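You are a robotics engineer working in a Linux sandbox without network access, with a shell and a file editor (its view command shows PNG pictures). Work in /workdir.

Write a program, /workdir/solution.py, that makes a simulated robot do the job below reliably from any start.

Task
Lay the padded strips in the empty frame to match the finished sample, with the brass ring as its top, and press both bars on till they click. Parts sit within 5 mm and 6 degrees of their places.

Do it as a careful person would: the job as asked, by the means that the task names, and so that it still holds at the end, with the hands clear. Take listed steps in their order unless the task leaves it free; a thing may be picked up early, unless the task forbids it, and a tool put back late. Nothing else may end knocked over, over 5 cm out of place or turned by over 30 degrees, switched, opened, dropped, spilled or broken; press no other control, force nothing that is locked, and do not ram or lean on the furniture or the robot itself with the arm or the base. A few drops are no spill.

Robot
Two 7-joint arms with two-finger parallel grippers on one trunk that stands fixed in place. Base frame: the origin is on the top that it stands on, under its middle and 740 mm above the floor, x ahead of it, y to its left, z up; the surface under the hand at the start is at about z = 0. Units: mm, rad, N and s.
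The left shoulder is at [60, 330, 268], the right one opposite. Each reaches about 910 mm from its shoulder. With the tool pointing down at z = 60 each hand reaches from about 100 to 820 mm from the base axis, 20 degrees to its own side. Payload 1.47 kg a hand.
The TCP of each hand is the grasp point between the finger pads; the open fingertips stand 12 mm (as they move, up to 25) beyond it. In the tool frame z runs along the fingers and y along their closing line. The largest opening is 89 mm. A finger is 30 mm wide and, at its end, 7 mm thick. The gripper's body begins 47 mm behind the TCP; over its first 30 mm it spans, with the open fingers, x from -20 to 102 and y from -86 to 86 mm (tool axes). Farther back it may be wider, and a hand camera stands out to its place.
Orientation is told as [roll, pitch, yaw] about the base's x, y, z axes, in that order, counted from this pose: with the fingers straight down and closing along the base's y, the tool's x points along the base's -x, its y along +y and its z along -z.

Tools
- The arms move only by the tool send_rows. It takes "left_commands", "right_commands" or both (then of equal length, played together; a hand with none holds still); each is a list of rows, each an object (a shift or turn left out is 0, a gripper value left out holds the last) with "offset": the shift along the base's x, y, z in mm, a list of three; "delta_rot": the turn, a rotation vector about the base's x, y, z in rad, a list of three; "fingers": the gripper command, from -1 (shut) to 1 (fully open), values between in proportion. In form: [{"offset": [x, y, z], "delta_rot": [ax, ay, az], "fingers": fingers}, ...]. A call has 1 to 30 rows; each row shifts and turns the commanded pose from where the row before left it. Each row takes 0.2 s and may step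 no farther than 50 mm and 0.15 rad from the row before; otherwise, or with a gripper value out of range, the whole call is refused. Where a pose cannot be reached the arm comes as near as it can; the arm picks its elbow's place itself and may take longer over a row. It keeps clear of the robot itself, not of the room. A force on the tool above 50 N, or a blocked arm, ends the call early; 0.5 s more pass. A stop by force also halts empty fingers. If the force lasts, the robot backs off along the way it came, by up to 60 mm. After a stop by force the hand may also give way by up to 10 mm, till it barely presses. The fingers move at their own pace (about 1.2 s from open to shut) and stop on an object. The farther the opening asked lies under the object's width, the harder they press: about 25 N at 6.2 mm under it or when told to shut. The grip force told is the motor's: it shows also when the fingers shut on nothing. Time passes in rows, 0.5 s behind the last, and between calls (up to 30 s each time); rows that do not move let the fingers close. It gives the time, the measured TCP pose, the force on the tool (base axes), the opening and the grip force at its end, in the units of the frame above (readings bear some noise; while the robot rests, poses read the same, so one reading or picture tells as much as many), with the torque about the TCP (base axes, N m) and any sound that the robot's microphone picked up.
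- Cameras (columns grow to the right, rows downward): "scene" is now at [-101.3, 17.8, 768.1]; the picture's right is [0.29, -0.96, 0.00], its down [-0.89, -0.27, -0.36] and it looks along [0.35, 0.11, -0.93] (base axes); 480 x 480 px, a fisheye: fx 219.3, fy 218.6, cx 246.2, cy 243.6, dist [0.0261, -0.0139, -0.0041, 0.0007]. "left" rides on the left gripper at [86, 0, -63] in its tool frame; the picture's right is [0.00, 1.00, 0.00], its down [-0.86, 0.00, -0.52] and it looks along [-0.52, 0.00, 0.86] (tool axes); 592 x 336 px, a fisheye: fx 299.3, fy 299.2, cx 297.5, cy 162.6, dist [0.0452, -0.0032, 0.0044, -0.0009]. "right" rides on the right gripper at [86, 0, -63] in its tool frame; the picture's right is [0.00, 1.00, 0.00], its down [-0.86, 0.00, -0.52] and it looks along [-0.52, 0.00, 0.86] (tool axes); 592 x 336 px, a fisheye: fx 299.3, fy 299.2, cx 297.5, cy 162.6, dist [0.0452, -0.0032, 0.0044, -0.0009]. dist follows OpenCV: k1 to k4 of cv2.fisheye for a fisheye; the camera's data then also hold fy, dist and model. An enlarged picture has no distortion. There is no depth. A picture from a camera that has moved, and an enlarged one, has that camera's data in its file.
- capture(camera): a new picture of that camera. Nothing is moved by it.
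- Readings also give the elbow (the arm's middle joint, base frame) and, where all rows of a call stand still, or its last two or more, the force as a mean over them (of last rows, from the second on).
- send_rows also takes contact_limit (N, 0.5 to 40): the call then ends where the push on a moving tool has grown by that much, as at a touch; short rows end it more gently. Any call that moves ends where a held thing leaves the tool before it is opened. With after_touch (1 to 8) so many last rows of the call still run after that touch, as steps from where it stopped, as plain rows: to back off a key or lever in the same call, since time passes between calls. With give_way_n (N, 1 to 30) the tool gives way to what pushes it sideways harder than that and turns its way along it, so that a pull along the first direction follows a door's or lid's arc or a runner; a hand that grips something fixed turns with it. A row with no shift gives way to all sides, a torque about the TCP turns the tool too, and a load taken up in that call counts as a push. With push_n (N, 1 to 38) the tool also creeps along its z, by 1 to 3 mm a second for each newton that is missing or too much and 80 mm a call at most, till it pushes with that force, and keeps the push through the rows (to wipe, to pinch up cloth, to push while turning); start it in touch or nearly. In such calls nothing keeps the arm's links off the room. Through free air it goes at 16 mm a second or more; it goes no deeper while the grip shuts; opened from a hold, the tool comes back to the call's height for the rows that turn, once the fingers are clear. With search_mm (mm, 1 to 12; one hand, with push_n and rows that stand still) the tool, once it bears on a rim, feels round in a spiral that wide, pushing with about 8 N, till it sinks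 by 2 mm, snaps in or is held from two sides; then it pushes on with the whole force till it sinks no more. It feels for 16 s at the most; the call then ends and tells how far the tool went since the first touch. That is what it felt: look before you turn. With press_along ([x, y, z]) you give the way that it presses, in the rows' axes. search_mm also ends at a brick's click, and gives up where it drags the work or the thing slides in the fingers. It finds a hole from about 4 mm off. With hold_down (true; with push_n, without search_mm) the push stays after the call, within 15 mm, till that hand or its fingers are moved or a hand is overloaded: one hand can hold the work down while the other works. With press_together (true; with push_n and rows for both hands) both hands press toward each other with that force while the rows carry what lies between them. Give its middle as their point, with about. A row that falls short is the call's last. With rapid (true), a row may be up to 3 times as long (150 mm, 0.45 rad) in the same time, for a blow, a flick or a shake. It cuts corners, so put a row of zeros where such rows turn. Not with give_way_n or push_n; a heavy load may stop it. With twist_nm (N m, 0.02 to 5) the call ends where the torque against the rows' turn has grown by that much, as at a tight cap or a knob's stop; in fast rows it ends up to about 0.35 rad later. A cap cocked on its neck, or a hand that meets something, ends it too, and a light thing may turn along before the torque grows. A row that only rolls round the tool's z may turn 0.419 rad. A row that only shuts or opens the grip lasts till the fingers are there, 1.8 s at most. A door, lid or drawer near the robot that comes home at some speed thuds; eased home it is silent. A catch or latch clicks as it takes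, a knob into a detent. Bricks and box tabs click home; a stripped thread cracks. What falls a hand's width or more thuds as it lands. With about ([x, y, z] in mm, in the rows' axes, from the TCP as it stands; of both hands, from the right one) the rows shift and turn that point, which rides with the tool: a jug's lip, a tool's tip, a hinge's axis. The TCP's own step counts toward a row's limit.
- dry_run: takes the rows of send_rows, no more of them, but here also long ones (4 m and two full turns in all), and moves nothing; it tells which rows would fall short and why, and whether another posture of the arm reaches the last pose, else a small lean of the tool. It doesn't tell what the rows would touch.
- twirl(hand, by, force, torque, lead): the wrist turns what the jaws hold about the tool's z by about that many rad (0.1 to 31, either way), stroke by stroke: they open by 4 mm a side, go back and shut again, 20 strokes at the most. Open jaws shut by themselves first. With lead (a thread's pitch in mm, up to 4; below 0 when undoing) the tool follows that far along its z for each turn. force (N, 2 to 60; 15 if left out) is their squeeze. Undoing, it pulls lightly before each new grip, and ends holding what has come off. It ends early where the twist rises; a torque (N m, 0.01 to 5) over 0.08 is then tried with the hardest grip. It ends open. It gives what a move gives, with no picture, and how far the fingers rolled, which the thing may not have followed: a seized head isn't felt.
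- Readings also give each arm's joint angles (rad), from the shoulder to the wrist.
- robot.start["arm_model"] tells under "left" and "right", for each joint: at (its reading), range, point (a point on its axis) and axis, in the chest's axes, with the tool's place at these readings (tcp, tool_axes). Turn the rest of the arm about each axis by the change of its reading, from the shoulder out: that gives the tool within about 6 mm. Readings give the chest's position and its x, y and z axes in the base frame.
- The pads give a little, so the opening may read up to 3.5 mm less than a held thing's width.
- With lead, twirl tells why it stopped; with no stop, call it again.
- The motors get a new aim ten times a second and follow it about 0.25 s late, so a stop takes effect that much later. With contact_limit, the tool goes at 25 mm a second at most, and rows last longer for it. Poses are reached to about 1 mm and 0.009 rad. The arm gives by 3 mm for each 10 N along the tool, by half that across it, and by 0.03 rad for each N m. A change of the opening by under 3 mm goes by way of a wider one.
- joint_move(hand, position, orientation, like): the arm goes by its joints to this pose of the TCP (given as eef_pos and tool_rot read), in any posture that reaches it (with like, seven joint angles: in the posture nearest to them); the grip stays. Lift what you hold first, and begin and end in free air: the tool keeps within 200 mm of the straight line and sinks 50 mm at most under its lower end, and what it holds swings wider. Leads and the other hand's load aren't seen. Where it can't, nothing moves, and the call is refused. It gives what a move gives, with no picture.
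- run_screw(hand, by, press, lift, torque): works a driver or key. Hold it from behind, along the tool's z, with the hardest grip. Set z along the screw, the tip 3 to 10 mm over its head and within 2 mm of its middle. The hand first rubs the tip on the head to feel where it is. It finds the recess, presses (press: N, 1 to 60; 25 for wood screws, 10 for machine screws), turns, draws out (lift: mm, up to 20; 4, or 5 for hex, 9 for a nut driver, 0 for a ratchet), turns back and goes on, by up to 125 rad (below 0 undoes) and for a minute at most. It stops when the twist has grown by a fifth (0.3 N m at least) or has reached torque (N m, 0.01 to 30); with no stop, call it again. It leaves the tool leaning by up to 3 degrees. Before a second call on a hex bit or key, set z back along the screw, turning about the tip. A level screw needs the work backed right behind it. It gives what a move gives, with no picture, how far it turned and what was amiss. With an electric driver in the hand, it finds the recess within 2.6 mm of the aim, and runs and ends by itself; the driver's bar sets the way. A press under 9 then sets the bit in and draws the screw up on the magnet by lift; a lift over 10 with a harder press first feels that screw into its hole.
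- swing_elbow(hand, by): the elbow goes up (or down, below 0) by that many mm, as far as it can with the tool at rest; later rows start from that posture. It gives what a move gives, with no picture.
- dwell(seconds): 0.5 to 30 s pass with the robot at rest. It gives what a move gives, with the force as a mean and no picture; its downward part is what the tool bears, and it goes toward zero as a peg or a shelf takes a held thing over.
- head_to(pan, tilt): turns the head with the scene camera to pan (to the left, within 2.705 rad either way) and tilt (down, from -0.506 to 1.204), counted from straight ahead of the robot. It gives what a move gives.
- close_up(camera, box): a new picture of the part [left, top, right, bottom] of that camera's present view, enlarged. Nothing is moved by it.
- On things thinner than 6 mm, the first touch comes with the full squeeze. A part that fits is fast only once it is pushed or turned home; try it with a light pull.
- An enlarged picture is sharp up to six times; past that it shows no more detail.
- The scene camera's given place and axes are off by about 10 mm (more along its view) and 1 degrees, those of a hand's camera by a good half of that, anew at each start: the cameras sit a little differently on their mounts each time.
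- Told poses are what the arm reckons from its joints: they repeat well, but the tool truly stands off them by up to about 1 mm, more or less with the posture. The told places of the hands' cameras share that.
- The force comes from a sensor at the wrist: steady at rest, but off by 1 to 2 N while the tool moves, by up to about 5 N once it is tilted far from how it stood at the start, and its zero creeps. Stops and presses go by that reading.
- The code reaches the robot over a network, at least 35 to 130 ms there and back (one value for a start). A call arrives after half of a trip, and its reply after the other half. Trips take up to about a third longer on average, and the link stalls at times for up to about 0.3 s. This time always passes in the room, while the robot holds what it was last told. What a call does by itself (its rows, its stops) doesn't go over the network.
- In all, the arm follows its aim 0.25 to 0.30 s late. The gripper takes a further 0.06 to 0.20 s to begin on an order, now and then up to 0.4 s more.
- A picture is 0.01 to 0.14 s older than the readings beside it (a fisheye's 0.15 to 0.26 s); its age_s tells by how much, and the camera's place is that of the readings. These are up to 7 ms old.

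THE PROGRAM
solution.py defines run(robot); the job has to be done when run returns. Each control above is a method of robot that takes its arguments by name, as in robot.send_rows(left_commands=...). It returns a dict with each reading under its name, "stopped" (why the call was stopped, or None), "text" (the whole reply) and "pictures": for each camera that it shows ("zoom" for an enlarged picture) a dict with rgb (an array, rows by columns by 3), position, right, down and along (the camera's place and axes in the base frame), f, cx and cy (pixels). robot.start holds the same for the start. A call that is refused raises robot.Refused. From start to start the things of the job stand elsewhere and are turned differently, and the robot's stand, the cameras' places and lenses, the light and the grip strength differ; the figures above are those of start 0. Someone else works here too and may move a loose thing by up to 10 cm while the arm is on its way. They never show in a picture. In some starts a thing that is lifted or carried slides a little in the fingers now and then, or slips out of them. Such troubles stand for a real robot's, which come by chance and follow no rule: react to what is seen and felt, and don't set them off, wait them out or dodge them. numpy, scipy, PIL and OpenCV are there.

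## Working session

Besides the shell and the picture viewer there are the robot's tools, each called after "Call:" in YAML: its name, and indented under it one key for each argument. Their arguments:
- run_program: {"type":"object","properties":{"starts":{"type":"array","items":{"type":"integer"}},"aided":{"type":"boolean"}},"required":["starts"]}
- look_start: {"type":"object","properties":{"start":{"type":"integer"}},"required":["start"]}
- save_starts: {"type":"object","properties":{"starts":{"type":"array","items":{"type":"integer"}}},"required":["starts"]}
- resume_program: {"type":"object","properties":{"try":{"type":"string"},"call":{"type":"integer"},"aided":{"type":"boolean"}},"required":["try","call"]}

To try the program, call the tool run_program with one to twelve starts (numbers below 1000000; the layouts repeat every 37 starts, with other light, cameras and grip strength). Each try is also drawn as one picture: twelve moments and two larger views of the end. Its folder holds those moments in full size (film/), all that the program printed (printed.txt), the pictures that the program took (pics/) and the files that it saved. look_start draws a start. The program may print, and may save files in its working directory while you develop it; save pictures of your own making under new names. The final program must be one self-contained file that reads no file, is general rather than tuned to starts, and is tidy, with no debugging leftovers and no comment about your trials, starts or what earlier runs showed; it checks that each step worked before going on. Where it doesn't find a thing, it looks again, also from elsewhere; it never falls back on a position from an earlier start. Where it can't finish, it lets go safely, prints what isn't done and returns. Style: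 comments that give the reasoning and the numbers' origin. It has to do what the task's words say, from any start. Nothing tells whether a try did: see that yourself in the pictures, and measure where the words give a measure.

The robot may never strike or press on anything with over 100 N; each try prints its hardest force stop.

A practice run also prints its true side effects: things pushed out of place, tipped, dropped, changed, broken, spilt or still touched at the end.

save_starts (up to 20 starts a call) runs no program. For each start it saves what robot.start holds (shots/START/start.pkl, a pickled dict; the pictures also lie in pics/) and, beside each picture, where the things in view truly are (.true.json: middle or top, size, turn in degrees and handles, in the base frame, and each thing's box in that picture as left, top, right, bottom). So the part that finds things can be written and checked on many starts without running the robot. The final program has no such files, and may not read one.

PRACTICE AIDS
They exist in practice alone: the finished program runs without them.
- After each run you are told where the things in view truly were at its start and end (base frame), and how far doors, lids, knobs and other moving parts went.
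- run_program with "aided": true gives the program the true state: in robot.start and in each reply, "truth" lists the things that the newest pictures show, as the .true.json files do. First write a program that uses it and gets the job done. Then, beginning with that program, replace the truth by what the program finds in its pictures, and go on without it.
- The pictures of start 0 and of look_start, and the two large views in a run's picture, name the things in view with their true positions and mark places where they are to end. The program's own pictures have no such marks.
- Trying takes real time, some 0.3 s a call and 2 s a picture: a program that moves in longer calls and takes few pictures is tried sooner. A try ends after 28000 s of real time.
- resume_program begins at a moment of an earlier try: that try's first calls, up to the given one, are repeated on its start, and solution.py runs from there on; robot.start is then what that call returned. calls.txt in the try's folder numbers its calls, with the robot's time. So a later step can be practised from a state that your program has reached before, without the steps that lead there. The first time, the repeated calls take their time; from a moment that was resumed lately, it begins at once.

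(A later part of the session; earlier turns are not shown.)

```bash
cd /workdir && cat src/d_chart.py src/f_run.py
```

```text
@dataclass
class Blob:
    """A patch of one colour on a chart, taken as a rectangle."""
    pose: Pose
    length: float
    cut: bool     # it runs into ground that wasn't seen, so it may be longer
    view: View


class Chart:
    """Views laid flat at the height of the parts' tops and classed by colour."""

    CELL, HEIGHT = 2.5, 16.0

    def __init__(self, views, low, high):
        xs, ys = (np.arange(a, b, self.CELL) for a, b in zip(low, high))
        self.points = np.stack([*np.meshgrid(xs, ys, indexing="ij"),
                                np.full((len(xs), len(ys)), self.HEIGHT)], -1)
        self.views, self.source = views, np.zeros(self.points.shape[:2], int)
        self.like, best = {}, np.full(self.source.shape, np.inf)
        # Each view has its own exposure, so they are classed first and joined afterward.
        for i, view in enumerate(views):
            uv = view.project(self.points)
            off_middle = np.linalg.norm(uv / view.clear.shape[::-1] - 0.5, axis=-1)
            take = view.shows(uv) & (off_middle < best)
            best[take], self.source[take] = off_middle[take], i
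            for name, like in self.classed(sample(view.colour, uv), view.shows(uv)).items():
                self.like[name] = np.where(take, like, self.like.get(name, np.float32(0)))
        self.seen = best < np.inf

    def classed(self, colour, seen):
        # Shadows are taken out by the brightness of the wood within about 50 mm.
        wood = (classify(colour)["wood"] > 0.9) * seen.astype(np.float32)
        colour[..., 2] -= (cv2.GaussianBlur(wood * colour[..., 2], (0, 0), 20)
                           / (cv2.GaussianBlur(wood, (0, 0), 20) + 0.02))
        like = classify(colour)
        # Pale cloth differs from felt, trays and walls only in being narrow: it is either
        # brighter than what lies on both sides of it, or it has wood on both sides.
        bare = cv2.morphologyEx(like["wood"], cv2.MORPH_OPEN, self.disc(8))
        brighter, on_wood = (cv2.morphologyEx(np.where(seen, image, 1).astype(np.float32),
                                              cv2.MORPH_TOPHAT, self.disc(20))
                             for image in (colour[..., 2], 1 - bare))
        pale = like["white"] + like.pop("cream")
        like["white"] = np.maximum(pale * (brighter > 0.1), (pale + like["tray"]) * (on_wood > 0.5))
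        # Between a rail and a strip the felt is narrow too, but it stands out far less.
        like["bright"] = pale * (brighter > 0.3)
        # Warm light on a wall can come nearer to wood than to any other colour, but it stays
        # greyer than the table, whose own hue may deepen a good deal toward its edges.
        greyer = colour[..., :2] @ unit(GREY)
        off_hue = colour[..., :2] @ (unit(GREY)[::-1] * (1, -1))
        like["table"] = np.float32((greyer < 0.085) & (greyer > -0.2) & (np.abs(off_hue) < 0.06))
        return like

    def disc(self, radius):
        return cv2.getStructuringElement(cv2.MORPH_ELLIPSE, (2 * int(radius / self.CELL) + 1,) * 2)

    def within(self, pose, half, margin=0.0):
        return box_distance(pose.inv()(self.points)[..., :2], -half[:2], half[:2]) < margin

    def at(self, image, points):
        """What an image of the chart's cells holds at these points."""
        return sample(image, (points - self.points[0, 0])[..., 1::-1] / self.CELL)

    def blobs(self, colour, allowed):
        """The patches of that colour in the allowed cells that are large enough for a part."""
        mask = ((self.like[colour] > 0.4) & allowed).astype(np.uint8)
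        # Where two colours meet, their blend makes a thin line of a third; opening drops it.
        mask = cv2.morphologyEx(cv2.medianBlur(mask, 3), cv2.MORPH_OPEN, self.disc(5))
        count, label = cv2.connectedComponents(mask)
        rim = cv2.dilate((~self.seen).astype(np.uint8), self.disc(6)) > 0
        found = []
        for cells in (np.argwhere(label == i) for i in range(1, count)):
            while len(cells) * self.CELL ** 2 > 300:
                xy = self.points[tuple(cells.T)][:, :2].astype(np.float32)
                own = np.ones(len(xy), bool)
                if min(cv2.minAreaRect(xy)[1]) > 65:
                    own = self.fullest_band(xy)
                (x, y), (a, b), angle = cv2.minAreaRect(xy[own])
                pose = Pose.flat(x, y, self.HEIGHT, np.radians(angle + 90 * (b > a)))
                view = self.views[np.bincount(self.source[tuple(cells[own].T)]).argmax()]
                # Seen at a slant, a part's end face adds to its length.
                sight = pose.inv()(view.pose.p)
                length = max(a, b) - 0.6 * HIGH * abs(sight[0] / sight[2])
                if own.sum() * self.CELL ** 2 > 300:
                    found.append(Blob(pose, length, rim[tuple(cells[own].T)].sum() > 5, view))
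                cells = cells[~own]
        return found

    @staticmethod
    def fullest_band(xy):
        """Of parts that touch, the longest: the points in the fullest straight band of 40 mm."""
        bands = []
        for angle in np.arange(0, np.pi, 0.05):
            across = xy @ (np.cos(angle), np.sin(angle))
            middles = np.arange(across.min(), across.max(), 4)
            bands.append(max(np.abs(across - middles[:, None]) < 20, key=np.sum))
        return max(bands, key=np.sum)

    def find_frame(self):
        """The brown square with the brass ring outside one side; its y points to the ring."""
        brown = self.like["brown"] - 0.3 * self.seen.astype(np.float32)
        grid = np.arange(-130, 130.1, self.CELL)
        grid = np.stack([*np.meshgrid(grid, grid, indexing="ij"), np.zeros((len(grid),) * 2)], -1)
        best = (0.35, None)
        for yaw in np.arange(0, np.pi / 2, 0.045):
            out = np.abs(np.abs(grid @ turn(Z, yaw)).max(-1) - (INNER + OUTER) / 2)
            kernel = (out < 7) / (out < 7).sum() - 0.5 * ((out > 12) & (out < 20)) / (out < 8).sum()
            match = cv2.filter2D(brown, -1, kernel, borderType=cv2.BORDER_CONSTANT)
            if match.max() > best[0]:
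                x, y, _ = self.points.reshape(-1, 3)[match.argmax()]
                best = (match.max(), Pose.flat(x, y, 0, yaw))
        if best[1] is None:
            return None
        turns = [best[1] @ Pose.flat(0, 0, 0, k * np.pi / 2) for k in range(4)]
        brass = [self.like["yellow"][self.within(t @ Pose(Y * RING), np.array([16, 16]))].sum()
                 for t in turns]
        return turns[np.argmax(brass)], max(brass) > 2 * sorted(brass)[-2] + 8

    def find_table(self):
        """The space over the table's top, as a box (pose, low, high)."""
        top = cv2.morphologyEx(cv2.medianBlur(self.like["table"], 5), cv2.MORPH_OPEN, self.disc(18))
        # Nearer the robot a wooden floor shows beside the table, so only its far half counts.
        xy = self.points[(top > 0) & (self.points[..., 0] > 480)][:, :2]

        def edge(across, along):
            """The outermost point in each band of 20 mm."""
            bands = (along // 20).astype(int)
            return np.array([(along[bands == b].mean(), across[bands == b].max())
                             for b in np.unique(bands)]).T

        along, far = edge(*xy.T)
        table = Pose.flat(0, 0, 0, -np.arctan(theilslopes(far, along)[0]))
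        x, y = (xy @ table.R[:2, :2]).T
        # An arm may hide the edge in more than half of the bands.
        far, left, right = (np.percentile(edge(*way)[1], 80) for way in ((x, y), (y, x), (-y, x)))
        return table, (-5, -right, -1e3), (far, left, 1e3)


def frame_edges(view, frame, reach, covered=()):
    """Matches the rails' upper edges that stand out against what lies beyond them.

    Their lower edges are left out, as their walls are dark; so are the sides that a bar covers.
    """
    # Brown is redder than the line on which wood, felt and trays lie, and darker than wood.
    redness = view.colour[..., 0] + 0.65 * view.colour[..., 1]
    odds = np.clip((redness - 0.06) / 0.018 - 3 * (view.colour[..., 2] + 0.25), -30, 30)
    like = ((redness < 0.33) / (1 + np.exp(-odds))).astype(np.float32)
    eye, rows = frame.inv()(view.pose.p), []
    for out in (X, -X, Y, -Y):
        along = np.cross(Z, out)
        for t in np.arange(-88, 89, 4):
            by_peg_or_ring = out[1] and (abs(abs(t) - PEG_ALONG) < 7 or abs(t) < 19)
            if by_peg_or_ring or out[1] in covered:
                continue
            # From up to 14 mm outside a rail, its outer wall shows under 2 pixels wide.
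            if eye @ out < OUTER + 14:
                z = RAIL if eye @ out < OUTER else RAIL / 2
                rows.append((OUTER * out + t * along + z * Z, along, -out))
            if eye @ out > INNER:
                rows.append((INNER * out + t * along + RAIL * Z, along, out))
    # A shadow's edge can lie within 2 mm of a rail's, but only the rail's changes the redness.
    # Blur draws that change toward the darker side, which the weight by brightness undoes.
    image = np.clip(redness, -0.02, 0.25) * np.exp(view.colour[..., 2] / 2)
    return Edges(view, like, image, frame, *np.array(rows).transpose(1, 0, 2),
                 max(2.0, reach * view.pixels_per_mm(frame.p)))


def slid(frame, by):
    return frame @ Pose.flat(by[0], by[1], 0, by[2])


def fit_frame(view, guess, covered=()):
    """The frame's pose from one view, or None unless rails that run both ways bear it out."""
    x = np.zeros(3)
    for reach in (7, 3, 1.5):
        match = frame_edges(view, slid(guess, x), reach, covered)
        if len(match.points) < 25:
            return None
        x = solve(lambda y: match.misses(slid(guess, y)), x, (4, 4, 0.04))
    close = match.points[np.abs(match.misses(slid(guess, x))) < 1.5]
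    on_sides = np.abs(close[:, 0]) > 90
    if min(on_sides.sum(), (~on_sides).sum()) < 12 or len(close) < 0.4 * len(match.tried):
        return None
    return slid(guess, x)


def fit_mount(views, guess):
    """A hand camera's true place and the frame's pose, from views of the frame from all round.

    An error in the mount turns with the hand while the frame stays, which tells the two apart.
    Gives None unless all views agree, as they won't if the frame was moved between them.
    """
    x = np.zeros(9)
    for reach in (12, 8, 5, 2.5, 1.5):
        for view in views:
            view.pose = view.told.nudged(x[:6])
        matches = [frame_edges(view, slid(guess, x[6:]), reach) for view in views]
        if min(len(m.points) for m in matches) < 15:
            return None
        x = solve(lambda y: np.concatenate([m.misses(slid(guess, y[6:]), m.view.told.nudged(y[:6]))
                                            for m in matches]),
                  x, (8, 8, 8, 0.02, 0.02, 0.02, 20, 20, 0.1), rounds=4, noise=0.3)
    frame = slid(guess, x[6:])
    agree = min(m.support(frame, m.view.told.nudged(x[:6])) for m in matches) > 0.5
    return (x[:6], frame) if agree else None


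# ---------------------------------------------------------------------------- the sample

def cabin():
    """The log cabin's 17 places as (round, x, y, length, runs along x), in laying order.

    Each round is an L of a short and a long strip; they go round the middle on alternate
    corners. The order works from the corner at (+x, -y) to the opposite one, so that each
    piece can be slid toward +x and -y against others or the rails.
    """
    inward, outward = [], []
    for k in range(4):
        side, off = SQUARE + 2 * WIDE * k, (SQUARE + WIDE) / 2 + WIDE * k
        inward = [(2 * k + 1, WIDE / 2, -off, side + WIDE, True),
                  (2 * k + 1, off, 0, side, False)] + inward
        outward += [(2 * k + 2, -off, -WIDE / 2, side + WIDE, False),
                    (2 * k + 2, 0, off, side + 2 * WIDE, True)]
    return inward + [(0, 0, 0, SQUARE, True)] + outward


# The eight ways in which that pattern can lie in a square: turned and mirrored.
LAYS = [turn(Z, k * np.pi / 2).round() @ mirror
        for mirror in (np.eye(3), np.array([[0, -1, 0], [-1, 0, 0], [0, 0, 1]])) for k in range(4)]


def find_sample(view):
    """The pixel around which the most cloth colours lie close together."""
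    like = classify(view.colour)
    size = int(130 * view.f[0] / 950)
    strong = [c for c in CLOTHS if c not in ("white", "cream")]
    spread = sum(np.sqrt(cv2.blur(((like[c] > 0.6) * view.clear).astype(np.float32), (size, size))
                         .clip(0, 0.1)) for c in strong)
    spread = cv2.GaussianBlur(spread, (0, 0), size / 4)
    return np.array(np.unravel_index(spread.argmax(), spread.shape)[::-1], float)


def read_sample(view):
    """From an enlarged picture: the sample's pose, how its pattern lies, each round's colour."""
    points, rounds = [], []
    for n, x, y, length, along_x in cabin():
        for t, s in itertools.product(np.arange(5, length - 4, 11) - length / 2, (-6, 0, 6)):
            points.append((x + t, y + s, 0) if along_x else (x + s, y + t, 0))
            rounds.append(n)
    # The bars hide the outer half of the outermost strips.
    keep = np.abs(points).max(1) < 85
    points, rounds = np.array(points)[keep], np.array(rounds)[keep]
    members = np.eye(9)[rounds].T / np.bincount(rounds)[:, None]
    smooth = cv2.GaussianBlur(view.colour * np.float32([1, 1, 0.5]), (0, 0), 2)

    def on_easel(ray):
        return view.pose.p + ray * (EASEL - view.pose.p[2]) / ray[2]

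    # It leans back and faces the robot.
    start = Pose(on_easel(view.pose.R @ (*(find_sample(view) - view.centre) / view.f, 1)),
                 turn(Y, LEAN) @ np.array([-Y, Z, -X]).T)
    steps = np.array([10, 10, 40, 0.1, 0.1, 0.03])

    def unevenness(x, lay):
        colours = sample(smooth, view.project(start.nudged(x * steps)(points @ lay.T)))
        return (members @ (colours - (members @ colours)[rounds]) ** 2).sum() + 1e-3 * x[2:] @ x[2:]

    # A pattern and its mirror image have the same colours, so four lays are tried here.
    tries = [(np.array([a, b, 0, 0, 0, 0]), k) for k in range(4)
             for a, b in itertools.product(np.arange(-3.5, 3.6, 0.7), repeat=2)]
    x, k = min(tries, key=lambda t: unevenness(t[0], LAYS[t[1]]))
    best = minimize(unevenness, x, (LAYS[k],), "Powell", options={"xtol": 0.02, "ftol": 1e-3})
    pose = start.nudged(best.x * steps)
    colours = members @ sample(view.colour, view.project(pose(points @ LAYS[k].T)))
    # Leaning toward the light, the sample is brighter or darker than the table as a whole.
    colours[:, 2] += np.mean([c[2] for c in CLOTHS.values()]) - colours[:, 2].mean()
    cost = np.array([colour_cost(colours, known) for known in CLOTHS.values()]).T
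    names = [list(CLOTHS)[i] for i in linear_sum_assignment(cost)[1]]

    def seam_darkness(lay):
        """Where each round's two strips would meet, how much darker it is than just beside."""
        dark = []
        for n, x, y, length, along_x in cabin():
            if 0 < n < 8 and not along_x:
                end = y + length / 2 * (1 if n % 2 == 0 else -1)
                grid = box_points((x - 5, end - 5, 0), (x + 5, end + 5, 0), 11)[::11]
                light = sample(view.colour, view.project(pose(grid @ lay.T)))[:, 2]
                light = light.reshape(11, 11).mean(0)
                dark.append(np.median(light) - light.min())
        return np.median(dark)

    lay = max((LAYS[k], LAYS[k + 4]), key=seam_darkness)
    # Its known height tells its distance better than its size in the picture does.
    return (Pose(on_easel(pose.p - view.pose.p), pose.R), lay, names) if best.fun < 0.15 else None


def run(robot):
    job = Job(robot)
    job.work()
    job.leave()
    if not job.ready:
        print("Not done: the sample or the frame couldn't be made out, so nothing was laid.")
    elif job.left_over():
        print("Not done:", ", ".join(map(str, job.left_over())))
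    else:
        print("All strips are laid and both bars are on.")
```

```bash
cd /workdir && sed -n 1,560p src/e_job.py
```

```text
# ---------------------------------------------------------------------------- the job

DEPTH = 5.5       # how far the tips reach down a strip's sides; it drops that far when let go
ASIDE = 3.5       # how far off its place a strip is lowered: more than all errors together
OVERRUN = 0.4     # how far past its place it is slid, which closes up the ones before it
DEEP = 10.0       # the same for a part that is to be tipped: loosened, it still stays between them
TIPPED = 0.65     # how far it is tipped in the hand; the lower finger then just clears the table
SWEEP = 24.0      # the level stroke with which the upper finger rolls it the rest of the way
HOVER = 112.0     # from this height the hand's camera sees all four rails
SNAP = 1.5        # how far a bar sinks as it clicks, felt with the fingertips
DIP = 8.0         # in a tight gap, how much lower one end is held than the middle
STEPS = 24        # allowed for one part; it needs two, and two more each time it is put down
TOP = FLOOR + HIGH
LEANS = (0, 0.3, -0.3, 0.45, -0.45, 0.6, -0.6, 0.85, -0.85)   # of a hand, to get past the robot


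@dataclass
class Grasp:
    arm: Arm
    part: Part
    tool: Pose
    held: Pose      # the part in the tool's axes
    width: float    # of the part between the fingers
    opening: float  # of the fingers on their way down
    direct: bool    # held like this, the part can go straight to its place
    slid: bool = False    # it may hang lower or more aslant than held says
    tries: int = 0        # how often it has set out for its place in this hold


def load_of(part, held):
    """A held part as balls in the tool's axes."""
    radius = part.half[2] + 2
    ends = held([(radius - 2 - part.half[0], 0, 0), (part.half[0] + 2 - radius, 0, 0)])
    return chain(*ends, radius)


def best_offset(half):
    """Where along a part it is best held: the camera sees 68 mm of it, and the end must show."""
    return min(0, 68 - half)


def near_any(point, places):
    return any(np.linalg.norm((point - place)[:2]) < 28 for place in places)


def lifted(tool, by):
    """Drawn back along the fingers."""
    return tool.shifted(-by * tool.R[:, 2])


class Job:
    def __init__(self, robot):
        self.robot, self.readings, self.furniture = robot, dict(robot.start), []
        self.arms = [Arm(robot, hand, self.readings, self.furniture) for hand in HANDS]
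        self.arms[0].other, self.arms[1].other = self.arms[::-1]
        self.scene_mount = np.zeros(6)
        self.frame = self.sample = self.lay = self.chart = self.table = self.holding = None
        self.parts, self.ready = [], False
        self.pushed_from = []   # where the fingers have gone down to push something

    # ------------------------------------------------------------------------ finding things

    def scene(self, box=None):
        if box is None:
            return View(self.robot.capture(camera="scene")["pictures"]["scene"], self.scene_mount)
        reply = self.robot.close_up(camera="scene", box=[int(np.clip(v, 0, 480)) for v in box])
        return View(reply["pictures"]["zoom"], self.scene_mount)

    def block_sample(self, view, margin=18):
        view.block_box(self.sample, (-OUTER - margin, -150, -50), (OUTER + margin, 150, 20))

    def read_the_sample(self):
        """Looks up the pattern, enlarged so that its seams show."""
        for pan in (0.0, 0.3, -0.3):
            # At this tilt the picture's middle rows hold the whole table and the easel.
            self.robot.head_to(pan=pan, tilt=1.1)
            self.robot.dwell(seconds=0.5)
            u, v = find_sample(self.scene())
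            found = read_sample(self.scene((u - 45, v - 45, u + 45, v + 45)))
            if found:
                break
        else:
            raise Trouble("the sample can't be made out")
        if pan:
            self.robot.head_to(pan=0.0, tilt=1.1)
            self.robot.dwell(seconds=0.5)
        self.sample, self.lay, colours = found
        self.parts = []
        for n, x, y, length, along_x in cabin():
            along = self.lay @ (X if along_x else Y)
            slot = Pose(self.lay @ (x, y, FLOOR + HIGH / 2), axes_of(along, Z))
            self.parts.append(Part(colours[n], (length, WIDE if n else SQUARE, HIGH), slot))
        for side in (1, -1):
            self.parts.append(Part("brown", BAR, Pose((0, side * PEG_ACROSS, RAIL + BAR[2] / 2))))

    def survey(self):
        """Charts the table from the scene camera, with both arms out of the way."""
        for arm in self.arms:
            arm.park()
        views = [self.scene(box) for box in ((50, 135, 260, 345), (146, 120, 346, 320),
                                             (232, 135, 442, 345))]
        body = np.vstack([POLE] + [arm.body() for arm in self.arms])
        for view in views:
            view.block_balls(body[:, :3], body[:, 3] + 8)
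            self.block_sample(view)
        self.chart = Chart(views, (-40, -1020), (820, 1020))
        self.table = self.chart.find_table()
        table, (_, right, _), (far, left, _) = self.table
        foot = Pose.flat(*self.sample.p[:2], 0, np.arctan2(*self.sample.R[1::-1, 0]))
        # Walls border the table behind and at the right, a cabinet its far part at the left.
        # The easel is the leaning sample with all behind it, and the ledge that it stands on.
        self.furniture[:] = [(table, (far, -3e3, -1e3), (3e3, 3e3, 3e3)),
                             (table, (-3e3, -3e3, -1e3), (3e3, right, 3e3)),
                             (table, (250, left, -1e3), (3e3, 3e3, 3e3)),
                             (self.sample, (-118, -125, -200), (118, 145, 8)),
                             (foot, (-105, -75, 0), (105, 150, 35))]

    def calibrate(self, arm):
        """Finds the hand camera's true place, and with it the frame's; then feels for the felt."""
        for _ in range(3):
            bearing = np.arctan2(*(self.frame.p - arm.shoulder)[1::-1])
            views, outward = [], turn(Z, bearing) @ X
            for psi, z in ((0.5, 215), (1.7, 150), (2.9, 215), (4.1, 150), (5.5, 215)):
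                # The camera's axis leans 0.55 rad back toward the tool.
                aimed = Pose(X * (CAMERA[0] - 0.42 * (z + 50)), DOWN)
                poses = [Pose.flat(*(self.frame.p - back * outward)[:2], z, bearing + psi + more)
                         @ aimed for back in (0, 50, 100) for more in (0, 0.25, -0.25)]
                good = np.flatnonzero(arm.feasible(poses, arm.opening)[1] > 10)
                if len(good):
                    arm.travel(poses[good[0]])
                    views.append(arm.look())
                    if len(views) == 1:
                        self.spot_frame(views[0])
            found = len(views) >= 3 and fit_mount(views, self.frame)
            if found:
                arm.mount, self.frame = found
                break
            self.survey()
            self.spot_frame(self.chart)
        else:
            raise Trouble(f"the {arm.hand} hand's views of the frame don't agree")
        R = turn(Z, -0.3) @ straight_down(arm.pose)
        poses = [Pose(self.frame.p + (FLOOR + fingertip(0)) * Z + off * outward, R)
                 for off in (0, -60, 60)]
        good = np.flatnonzero(arm.feasible(poses, 0)[1] > 5)
        if len(good):
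            touch = poses[good[0]]
            arm.travel(lifted(touch, 70))
            arm.move(lifted(touch, 10), opening=0)
            arm.grip(0)
            if not arm.feel(lifted(touch, -4), 2.5, step=1.5):
                arm.tip_error = np.clip(arm.pose.p[2] - touch.p[2], -2.5, 2.5)
            arm.move(lifted(touch, 90), opening=34)

    def calibrate_scene(self):
        """The frame, measured by a hand, shows how far off the scene camera's told place is."""
        for _ in range(3):
            before = self.chart.find_frame()
            self.survey()
            after = self.chart.find_frame()
            # The hand's look lies between the two; if they agree, nobody has moved the frame.
            if before and after and np.linalg.norm(before[0].p - after[0].p) < 6:
                off = self.frame.p - after[0].p
                # 10 mm and a degree at the camera make about 20 mm on the table.
                if np.linalg.norm(off) < 80:
                    self.scene_mount[:3] += off @ self.chart.views[0].told.R
                    self.sample = self.sample.shifted(off)
                    return
            self.look_at_frame()

    def spot_frame(self, source):
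        """Finds the frame roughly in a chart or a view, wherever it lies there."""
        if isinstance(source, View):
            self.block_sample(source)
            source = Chart([source], self.frame.p[:2] - 260, self.frame.p[:2] + 260)
        found = source.find_frame()
        if found is None:
            return False
        frame, ring_seen = found
        # Once the work has begun, a yellow piece in the hand could pass for the ring.
        if self.ready or not ring_seen:
            if self.frame is None:
                return False
            quarters = np.round(wrap(self.frame.yaw - frame.yaw) / (np.pi / 2))
            frame = slid(frame, (0, 0, quarters * np.pi / 2))
        self.frame = frame
        return True

    def check_frame(self, arm, view):
        """Measures the frame anew: sliding strips in shifts it, and someone may have moved it."""
        covered = [np.sign(p.slot.p[1]) for p in self.parts if p.is_bar and p.done]
        found = fit_frame(view, self.frame, covered)
        if found is None:
            poses = [arm.pose.shifted((0, 0, up)) for up in (120, 70)]
            for pose, gap in zip(poses, arm.feasible(poses, arm.opening)[1]):
                if gap > 5:
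                    arm.move(pose)
                    self.spot_frame(arm.look())
                    break
            return False
        self.frame = found
        return True

    def look_at_frame(self):
        """Measures the frame with an empty hand."""
        for _ in range(2):
            poses = [self.overlooks(self.frame @ Pose(R=turn(Z, a) @ DOWN))[0]
                     for a in np.arange(4) * np.pi / 2]
            ways = [(np.abs(q - arm.q).max() + 2 * arm.parked, arm, pose) for arm in self.arms
                    for pose, q, gap in zip(poses, *arm.feasible(poses, arm.opening)) if gap > 5]
            if ways:
                _, arm, pose = min(ways, key=lambda way: way[0])
                arm.travel(pose)
                if self.check_frame(arm, arm.look()):
                    return
        self.survey()
        self.spot_frame(self.chart)

    def blobs(self, chart, colour):
        """The chart's patches of a colour that may be loose parts."""
        allowed = self.free_table(chart.points)
        if colour == "brown":
            allowed &= (~chart.within(self.frame, np.array([OUTER, OUTER]), 9)
                        | chart.within(self.frame, np.array([INNER, INNER]), -12))
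        if colour == "yellow":
            allowed &= ~chart.within(self.frame @ Pose(Y * RING), np.array([17, 17]))
        for part in self.parts:
            if part.done and kind(part) == colour:
                allowed &= ~chart.within(self.frame @ part.slot, part.half, 7)
        # A strip that fell may show its grey backing.
        turned_over = colour not in ("white", "brown") and any(
            part.fell and not part.done and kind(part) == colour for part in self.parts)
        return chart.blobs(colour, allowed) + (self.blobs(chart, "white") if turned_over else [])

    def assign(self, chart, parts):
        """Gives these parts the chart's patches that suit their lengths and are no other's."""
        for colour in {kind(part) for part in parts}:
            wanted = [part for part in parts if kind(part) == colour]
            others = [p for p in self.parts if kind(p) == colour and p.pose and p not in wanted]
            blobs = [b for b in self.blobs(chart, colour)
                     if not near_any(b.pose.p, [p.pose.p for p in others if not p.done])]
            # The further columns stand for not being seen: a misfit of 30 mm is as likely.
            cost = np.tile([99.0] * len(blobs) + [30.0] * len(wanted), (len(wanted), 1))
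            for (i, part), (j, blob) in itertools.product(enumerate(wanted), enumerate(blobs)):
                short = part.size[0] - blob.length
                if not near_any(blob.pose.p, part.mirages):
                    cost[i, j] = 12 + short / 10 if blob.cut and short > 12 else abs(short)
            for i, j in zip(*linear_sum_assignment(cost)):
                if j < len(blobs):
                    wanted[i].pose = Pose(blobs[j].pose.p * (1, 1, 0) + 13 * Z, blobs[j].pose.R)

    def resurvey(self):
        """Finds all loose parts anew; those out of the scene camera's sight keep their places."""
        self.survey()
        loose = [p for p in self.parts if not p.done and (
            p.pose is None or self.chart.seen[self.chart.within(Pose(p.pose.p), p.half)].all())]
        for part in loose:
            part.pose = None
        self.assign(self.chart, loose)

    def search(self, part):
        """Takes a few wide views with the hands, first of what the scene camera can't see."""
        points = self.chart.points[::8, ::8]
        # The parts are laid out for both hands to reach, round the frame.
        likely = np.where(self.chart.seen[::8, ::8], 0.05, 1.0) * self.free_table(points)
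        likely *= np.exp(-(np.linalg.norm(points - self.frame.p, axis=-1) / 600) ** 4)
        poses = [Pose.flat(x, y, 250, yaw) @ Pose(R=DOWN) for x, y, yaw in itertools.product(
            range(100, 700, 110), range(-690, 700, 115), np.arange(8) * np.pi / 4)]
        sights = np.array([in_sight(pose, points) for pose in poses])
        free = np.array([arm.feasible(poses, arm.opening)[1] > 15 for arm in self.arms])
        for _ in range(5):
            worth = (sights * likely * part.searched).sum((1, 2)) * free
            # The arm that is down already is preferred, as a change of arms takes long.
            worth *= [[0.5 if arm.parked else 1] for arm in self.arms]
            k, i = np.unravel_index(worth.argmax(), worth.shape)
            part.searched = part.searched * np.where(sights[i], 0.5, 1)
            self.arms[k].travel(poses[i])
            view, middle = self.view_for(part, self.arms[k]), poses[i].p[:2]
            part.searched *= np.where(sights[i] & view.shows(view.project(points)), 0.05, 1)
            self.assign(Chart([view], middle - 340, middle + 340),
                        [p for p in self.left_over() if p.pose is None])
            if part.pose:
                return
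        # It may have been passed over after all; those places get another and milder look.
        part.mirages.clear()
        part.doubts += 1
        raise Trouble(f"{part} is nowhere to be seen")

    def view_for(self, part, arm):
        """A hand's view without the sample and the laid strips that could be taken for the part."""
        view = arm.look()
< truncated lines 294-295 >
...lock_sample(view, 18 - 9 * min(part.doubts, 2))
        for other in self.parts:
            if other.done and kind(other) == kind(part):
                view.block_box(self.frame @ other.slot, -other.half - 2, other.half + 2)
        return view

    def look_at(self, part, margin=20.0, opposite=None):
        """A view of the part and that much round it: if it can be had, close, aslant and broadside.

        Broadside, a long strip fits into the picture and shows which of its sides is cloth.
        Each view is taken from a new place, as glare or a shadow may have spoilt the last.
        """
        level, half = part.footprint()
        points = level(box_points(-(half + margin) * (1, 1, 0), (half + margin) * (1, 1, 0), 5))
        # How high the tool stands; how far the camera is behind and beside the part, by its height.
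        z, slant, side, yaw = np.array(list(itertools.product(
            (115, 170, 250), (0.5, 0.25, 0.7), (0, 0.45, -0.45), np.arange(16) * np.pi / 8))).T
        height = z - CAMERA[2] - HIGH
        places = np.stack([CAMERA[0] - slant * height, side * height, z], 1)
        poses = [Pose.flat(*level.p[:2], 0, level.yaw + a) @ Pose(p, DOWN)
                 for a, p in zip(yaw, places)]
        eyes = np.array([pose(CAMERA) for pose in poses])
        across = level.inv()(eyes)[:, 1] / height
        if opposite is None:
            across = np.abs(across)
        else:
            across *= -np.sign(level.inv()(opposite.pose.p)[1])
        liking = (25 * np.mean([in_sight(pose, points) for pose in poses], 1) - z / 60
                  + 10 * np.minimum(across, 0.45) - 3 * np.abs(slant - 0.5) - 2 * np.abs(side))
        for eye in part.eyes:
            liking -= 3 * np.exp(-((eyes - eye) ** 2).sum(1) / 70 ** 2)
        grasp, ways = self.best_grasp(part), []
        for arm in self.arms:
            q, gaps = arm.feasible(poses, arm.opening)
            effort = np.abs(q - arm.q).max(1) / 2 + 3 * (grasp is not None and grasp.arm is not arm)
            ways += sorted((effort[i] - liking[i], arm.hand, i, arm)
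                           for i in np.flatnonzero(gaps > 10))[:3]
        for *_, i, arm in sorted(ways):
            part.eyes.append(eyes[i])
            note("look", arm.hand, z=z[i], slant=slant[i], side=side[i], across=across[i])
            try:
                arm.travel(poses[i])
            except Refusal:
                continue
            return self.view_for(part, arm)
        raise self.mirage(part, f"no hand can look at {part}")

    def place_of(self, part):
        return self.frame @ part.slot if part.done else part.pose

    def in_frame(self, point):
        return np.abs(self.frame.inv()(point)[:2]).max() < OUTER + 10

    def guesses(self, part, view):
        """Level poses and lengths to start from: the last known, and the view's patches."""
        around, eye = part.pose.p[:2], view.pose.p
        yield part.pose.level(), part.size[0]
        chart = Chart([view], around - 240, around + 240)
        blobs = self.blobs(chart, kind(part))
        if part.fell and kind(part) == "white":
            blobs += chart.blobs("bright", chart.within(self.frame, np.array([OUTER, OUTER])))
        for blob in blobs:
            short, fell_in = part.size[0] - blob.length, self.in_frame(blob.pose.p)
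            if short > -60 and (short < 45 or blob.cut or fell_in):
                # Its middle is half-way up a tray's step, or it fell on the strips in the frame.
                for z in (13, 33)[:1 + fell_in]:
                    place = eye + (blob.pose.p - eye) * (eye[2] - z - 3) / (eye[2] - Chart.HEIGHT)
                    yield Pose(place - 3 * Z, blob.pose.R), blob.length

    def locate(self, part, view):
        """Finds the part in a hand's view near where it was last seen, telling it by its length."""
        fits = [Patch([view], part, pose).fit(length) for pose, length in self.guesses(part, view)]
        note("locate", part, *[(fmt(f.pose), fmt(f.length), fmt(f.score), min(f.ends)) for f in fits])
        # Parts bear out 0.7 of their area or more.
        fits = [fit for fit in fits if fit.score > max(0.4, 0.6 - 0.07 * part.doubts)
                and not near_any(fit.pose.p, part.mirages)]
        # One view doesn't tell the height, which leaves the length open by up to 10 mm.
        suiting = [fit for fit in fits if abs(fit.length - part.size[0]) < 12 + 4 * part.doubts]
        if suiting:
            part.pose = max(suiting, key=lambda fit: (
                fit.score + 0.15 * min(fit.ends) - abs(fit.length - part.size[0]) / 50
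                - np.linalg.norm(fit.pose.p - part.pose.p) / 500
                - 0.2 * near_any(fit.pose.p, part.doubted))).pose
            return True
        for fit in fits:
            if near_any(fit.pose.p, [part.pose.p]) and min(fit.ends) > 0:
                self.exchange(part, fit)
        return False

    def exchange(self, part, fit):
        """Where what was taken for the part is another strip of its colour, they swap places."""
        for other in self.left_over():
            if (other is not part and kind(other) == kind(part)
                    and abs(other.size[0] - fit.length) < 8):
                part.mirages.append(fit.pose.p)
                elsewhere = other.pose and not near_any(other.pose.p, part.mirages)
                part.pose = other.pose if elsewhere else None
                other.pose, other.mirages = fit.pose, []
                raise Trouble(f"what was taken for {part} is {other}")

    def find(self, part):
        """Looks ever more widely until a hand's view shows the part; gives that view."""
        if part.pose is None:
            self.resurvey()
        if part.pose is None:
            self.search(part)
        # Someone may have moved it by up to 100 mm.
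        for margin in (20, 100):
            view = self.look_at(part, margin)
            if self.locate(part, view):
                return view
        raise self.mirage(part, f"{part} isn't where it seemed to be")

    @staticmethod
    def mirage(part, why):
        """Gives up the part's place, so that it is next looked for elsewhere."""
        part.mirages.append(part.pose.p)
        part.pose = None
        return Trouble(why)

    def measure(self, part):
        """Finds just how the part lies, and tells whether both its ends were seen."""
        views = [self.find(part)]
        grasp, guess = self.best_grasp(part), part.pose.level()
        # The view from just over the grasp is the most exact; after doubts others are tried too.
        if grasp and part.doubts % 3 < 2:
            self.approach(grasp, part)
            views.append(self.view_for(part, grasp.arm))
        else:
            views.append(self.look_at(part, opposite=views[0]))
        grounds = (0, FLOOR, RAIL, TOP) if self.in_frame(part.pose.p) else (0, TRAY)
        while True:
            patch = Patch(views, part, guess).fit(part.size[0])
            fit = fit_lying(views, part, patch.pose, grounds)
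            note("fit", part, fit.pose, q=patch.score, L=patch.length, o=fit.score, e=patch.ends, truth=true_of(part, fit.pose))
            dump("fit", views, part, guess)
            if min(patch.score, fit.score + 0.2) < max(0.4, 0.6 - 0.05 * part.doubts):
                part.doubts += 1
                part.doubted.append(part.pose.p)
                raise Trouble(f"the views of {part} don't agree")
            part.pose, misfit = fit.pose, abs(patch.length - part.size[0])
            plain = upright(fit.pose) and not (part.is_bar and part.fell)
            if len(views) > 2 or (plain and min(patch.ends) > 0 and misfit < 6):
                break
            # A look from the other side shows a hidden end, and which side is the backing.
            views.append(self.look_at(part, opposite=views[0]))
        if misfit > 9:
            self.exchange(part, patch)
        if misfit > 9 + 3 * part.doubts:
            raise self.mirage(part, f"what was taken for {part} is {patch.length:.0f} mm long")
        return min(patch.ends) > 0 and misfit < 9

    # ------------------------------------------------------------------------ taking and moving

    def slot_tools(self, part, held):
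        """The tool's poses with the part in its place, either way round."""
        return [self.frame @ part.slot @ Pose(R=turn(Z, a)) @ held.inv() for a in (0, np.pi)]

    def overlooks(self, tool):
        """Poses turned like tool whose camera stands just inside the frame's nearest rail."""
        R = straight_down(tool)
        middle = self.frame.p + 32 * R[:, 0] + HOVER * Z
        toward = (tool.p - middle) * (1, 1, 0)
        return [Pose(middle + share * toward, R) for share in (0, 0.4, 0.8)]

    def way_in(self, arm, part, held):
        """A pose to look at the frame from and the pose that lays the part, or None."""
        ways = []
        for tool in self.slot_tools(part, held):
            # It starts above and beside its place, and the same hand presses it afterward.
            start = tool.shifted(Z * 60 + 10 * unit((tool.p - arm.shoulder) * (1, 1, 0)))
            poses = self.overlooks(tool) + [tool, start, tool.shifted(tool.R[:, 0] * held.p[0])]
            q, gaps = arm.feasible(poses, part.size[1] + 8, NO_LOAD)
            for i in range(3):
                if min(gaps[3:].min(), gaps[i] - 5) > 0:
                    cost = np.abs(q[i] - arm.q).max() + i + max(0, 25 - gaps[3]) / 10
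                    ways.append((cost, poses[i], tool))
        return min(ways, key=lambda way: way[0])[1:] if ways else None

    def placers(self, part):
        """The arms that reach the part's place."""
        held = Pose((best_offset(part.half[0]), 0, fingertip(WIDE) + HIGH / 2 - DEPTH), DOWN)
        return [arm for arm in self.arms if self.way_in(arm, part, held)]

    @staticmethod
    def holds(part, pose, skew):
        """The ways to take the part from above with the fingers turned by skew, and their costs.

        Each is a grasp that has no arm yet.
        """
        up = np.abs(pose.R[2]).argmax()
        # A part that isn't upright is taken by its face and backing, so that it can be tipped.
        ways = [(pose, 1 if up == 2 else 2)]
        if up == 2 and part.is_square:
            ways.append((pose @ Pose.flat(0, 0, 0, np.pi / 2), 1))
        elif upright(pose) and part.size[0] < 75:
            ways.append((pose, 0))
        # A bar's hard cap must lie wholly between the pads or, upside down, well under the tips.
        depth = CAP + 2 if part.is_bar and up == 2 else DEPTH if upright(pose) else DEEP
        # 5 mm at each finger; where they didn't get down, on the part or beside it, less or more.
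        room = (10, 7, 14)[len(part.failed) % 3]
        for (pose, closing), flip in itertools.product(ways, (1, -1)):
            z, y = pose.R[:, up] * np.sign(pose.R[2, up]), flip * pose.R[:, closing]
            top = Pose(pose.p + z * part.half[up], axes_of(np.cross(y, z), z))
            half = part.half[3 - up - closing]
            width = part.width(pose.R) if closing else part.size[0]
            opening = room + min(width / np.cos(skew) + 30 * np.tan(skew),
                                 width * np.cos(skew) + 2 * half * np.sin(skew))
            best = best_offset(half)
            offsets = {best, *(s * max(0, half - 14) for s in (-1, -0.6, -0.3, 0.3, 0.6, 1))}
            for offset, lean, twist in itertools.product(offsets, LEANS, {skew, -skew}):
                tips, R = (offset, 0, -depth), turn(Y, lean) @ DOWN
                square, tool = (lifted(top @ Pose(tips, turn(Z, a) @ R), fingertip(width))
                                for a in (0, twist))
                plain = (lean == skew == 0 and closing == 1 and upright(pose)
                         and -0.3 * half <= offset - best <= (half < 50) * 0.3 * half)
                # Fingers that shut askew turn the part square to them, more or less.
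                yield (abs(offset - best) / 15 + abs(lean) * 10 + 2 * (closing == 0),
                       Grasp(None, part, tool, square.inv() @ pose, width, min(opening, 89),
                             direct=plain, slid=skew > 0))

    def crowding(self, part, tools, openings):
        """For each of the hand's poses, a cost of coming near other parts, rails or the table."""
        near = [(self.place_of(p), -p.half, p.half) for p in self.parts if p.pose and p is not part]
        near += [(slid(self.frame, (0, 0, k * np.pi / 2)), (-OUTER, INNER, 0), (OUTER, OUTER, RAIL))
                 for k in range(4)]
        balls = np.array([np.column_stack([tool(hand[:, :3]), hand[:, 3]])
                          for tool, hand in zip(tools, map(hand_balls, openings))])
        return (2 * np.maximum(0, 4 - box_gaps(balls, near))
                + 100 * ((balls[..., 2] - balls[..., 3]).min(1) < 2))

    def best_grasp(self, part, pose=None, skews=(0, 0.3, 0.6)):
        """The best way to take the part as it lies, or None; askew only if no other is left."""
        costs, grasps = zip(*self.holds(part, pose or part.pose, skews[0]))
        tools, ranked = [g.tool for g in grasps], []
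        costs = costs + self.crowding(part, tools, [g.opening for g in grasps])
        poses = tools + [lifted(tool, 45) for tool in tools]
        for arm in self.arms:
            q, gaps = arm.feasible(poses, grasps[0].opening, NO_LOAD)
            gaps = gaps.reshape(2, -1).min(0)
            for i in np.flatnonzero(gaps > 0):
                failed = sum(g.arm is arm and np.linalg.norm(g.tool.p - tools[i].p) < 15
                             and np.trace(g.tool.R.T @ tools[i].R) > 2.96 for g in part.failed)
                ranked.append((costs[i] + 20 * failed + np.abs(q[i] - arm.q).max() + 2 * arm.parked
                               + np.interp(gaps[i], (0, 3, 20), (20, 4, 0)), arm, grasps[i]))
        # Putting it down to take it anew is worth a cost of 25.
        best = (80, None)
        for cost, arm, grasp in sorted(ranked, key=lambda r: r[0]):
            if cost >= best[0]:
                break
            direct = grasp.direct and self.way_in(arm, part, grasp.held) is not None
            cost += 25 * (not direct)
            if cost < best[0]:
                best = (cost, replace(grasp, arm=arm, direct=direct,
                                      tool=lifted(grasp.tool, arm.tip_error),
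                                      held=grasp.held.shifted(Z * arm.tip_error)))
        return self.best_grasp(part, pose, skews[1:]) if best[1] is None and skews[1:] else best[1]

    def take(self, part):
        """Grips the part and lifts it clear, unless it lies so near its place as to be pushed."""
        whole = self.measure(part)
        grasp, near_home = self.best_grasp(part), self.nearly_home(part)
        # Where two pushes haven't put it right, it is taken out again.
        part.pushes += near_home
        near_home = near_home and part.pushes % 3 > 0
        if grasp is None or (len(part.failed) > 2 and not near_home):
```

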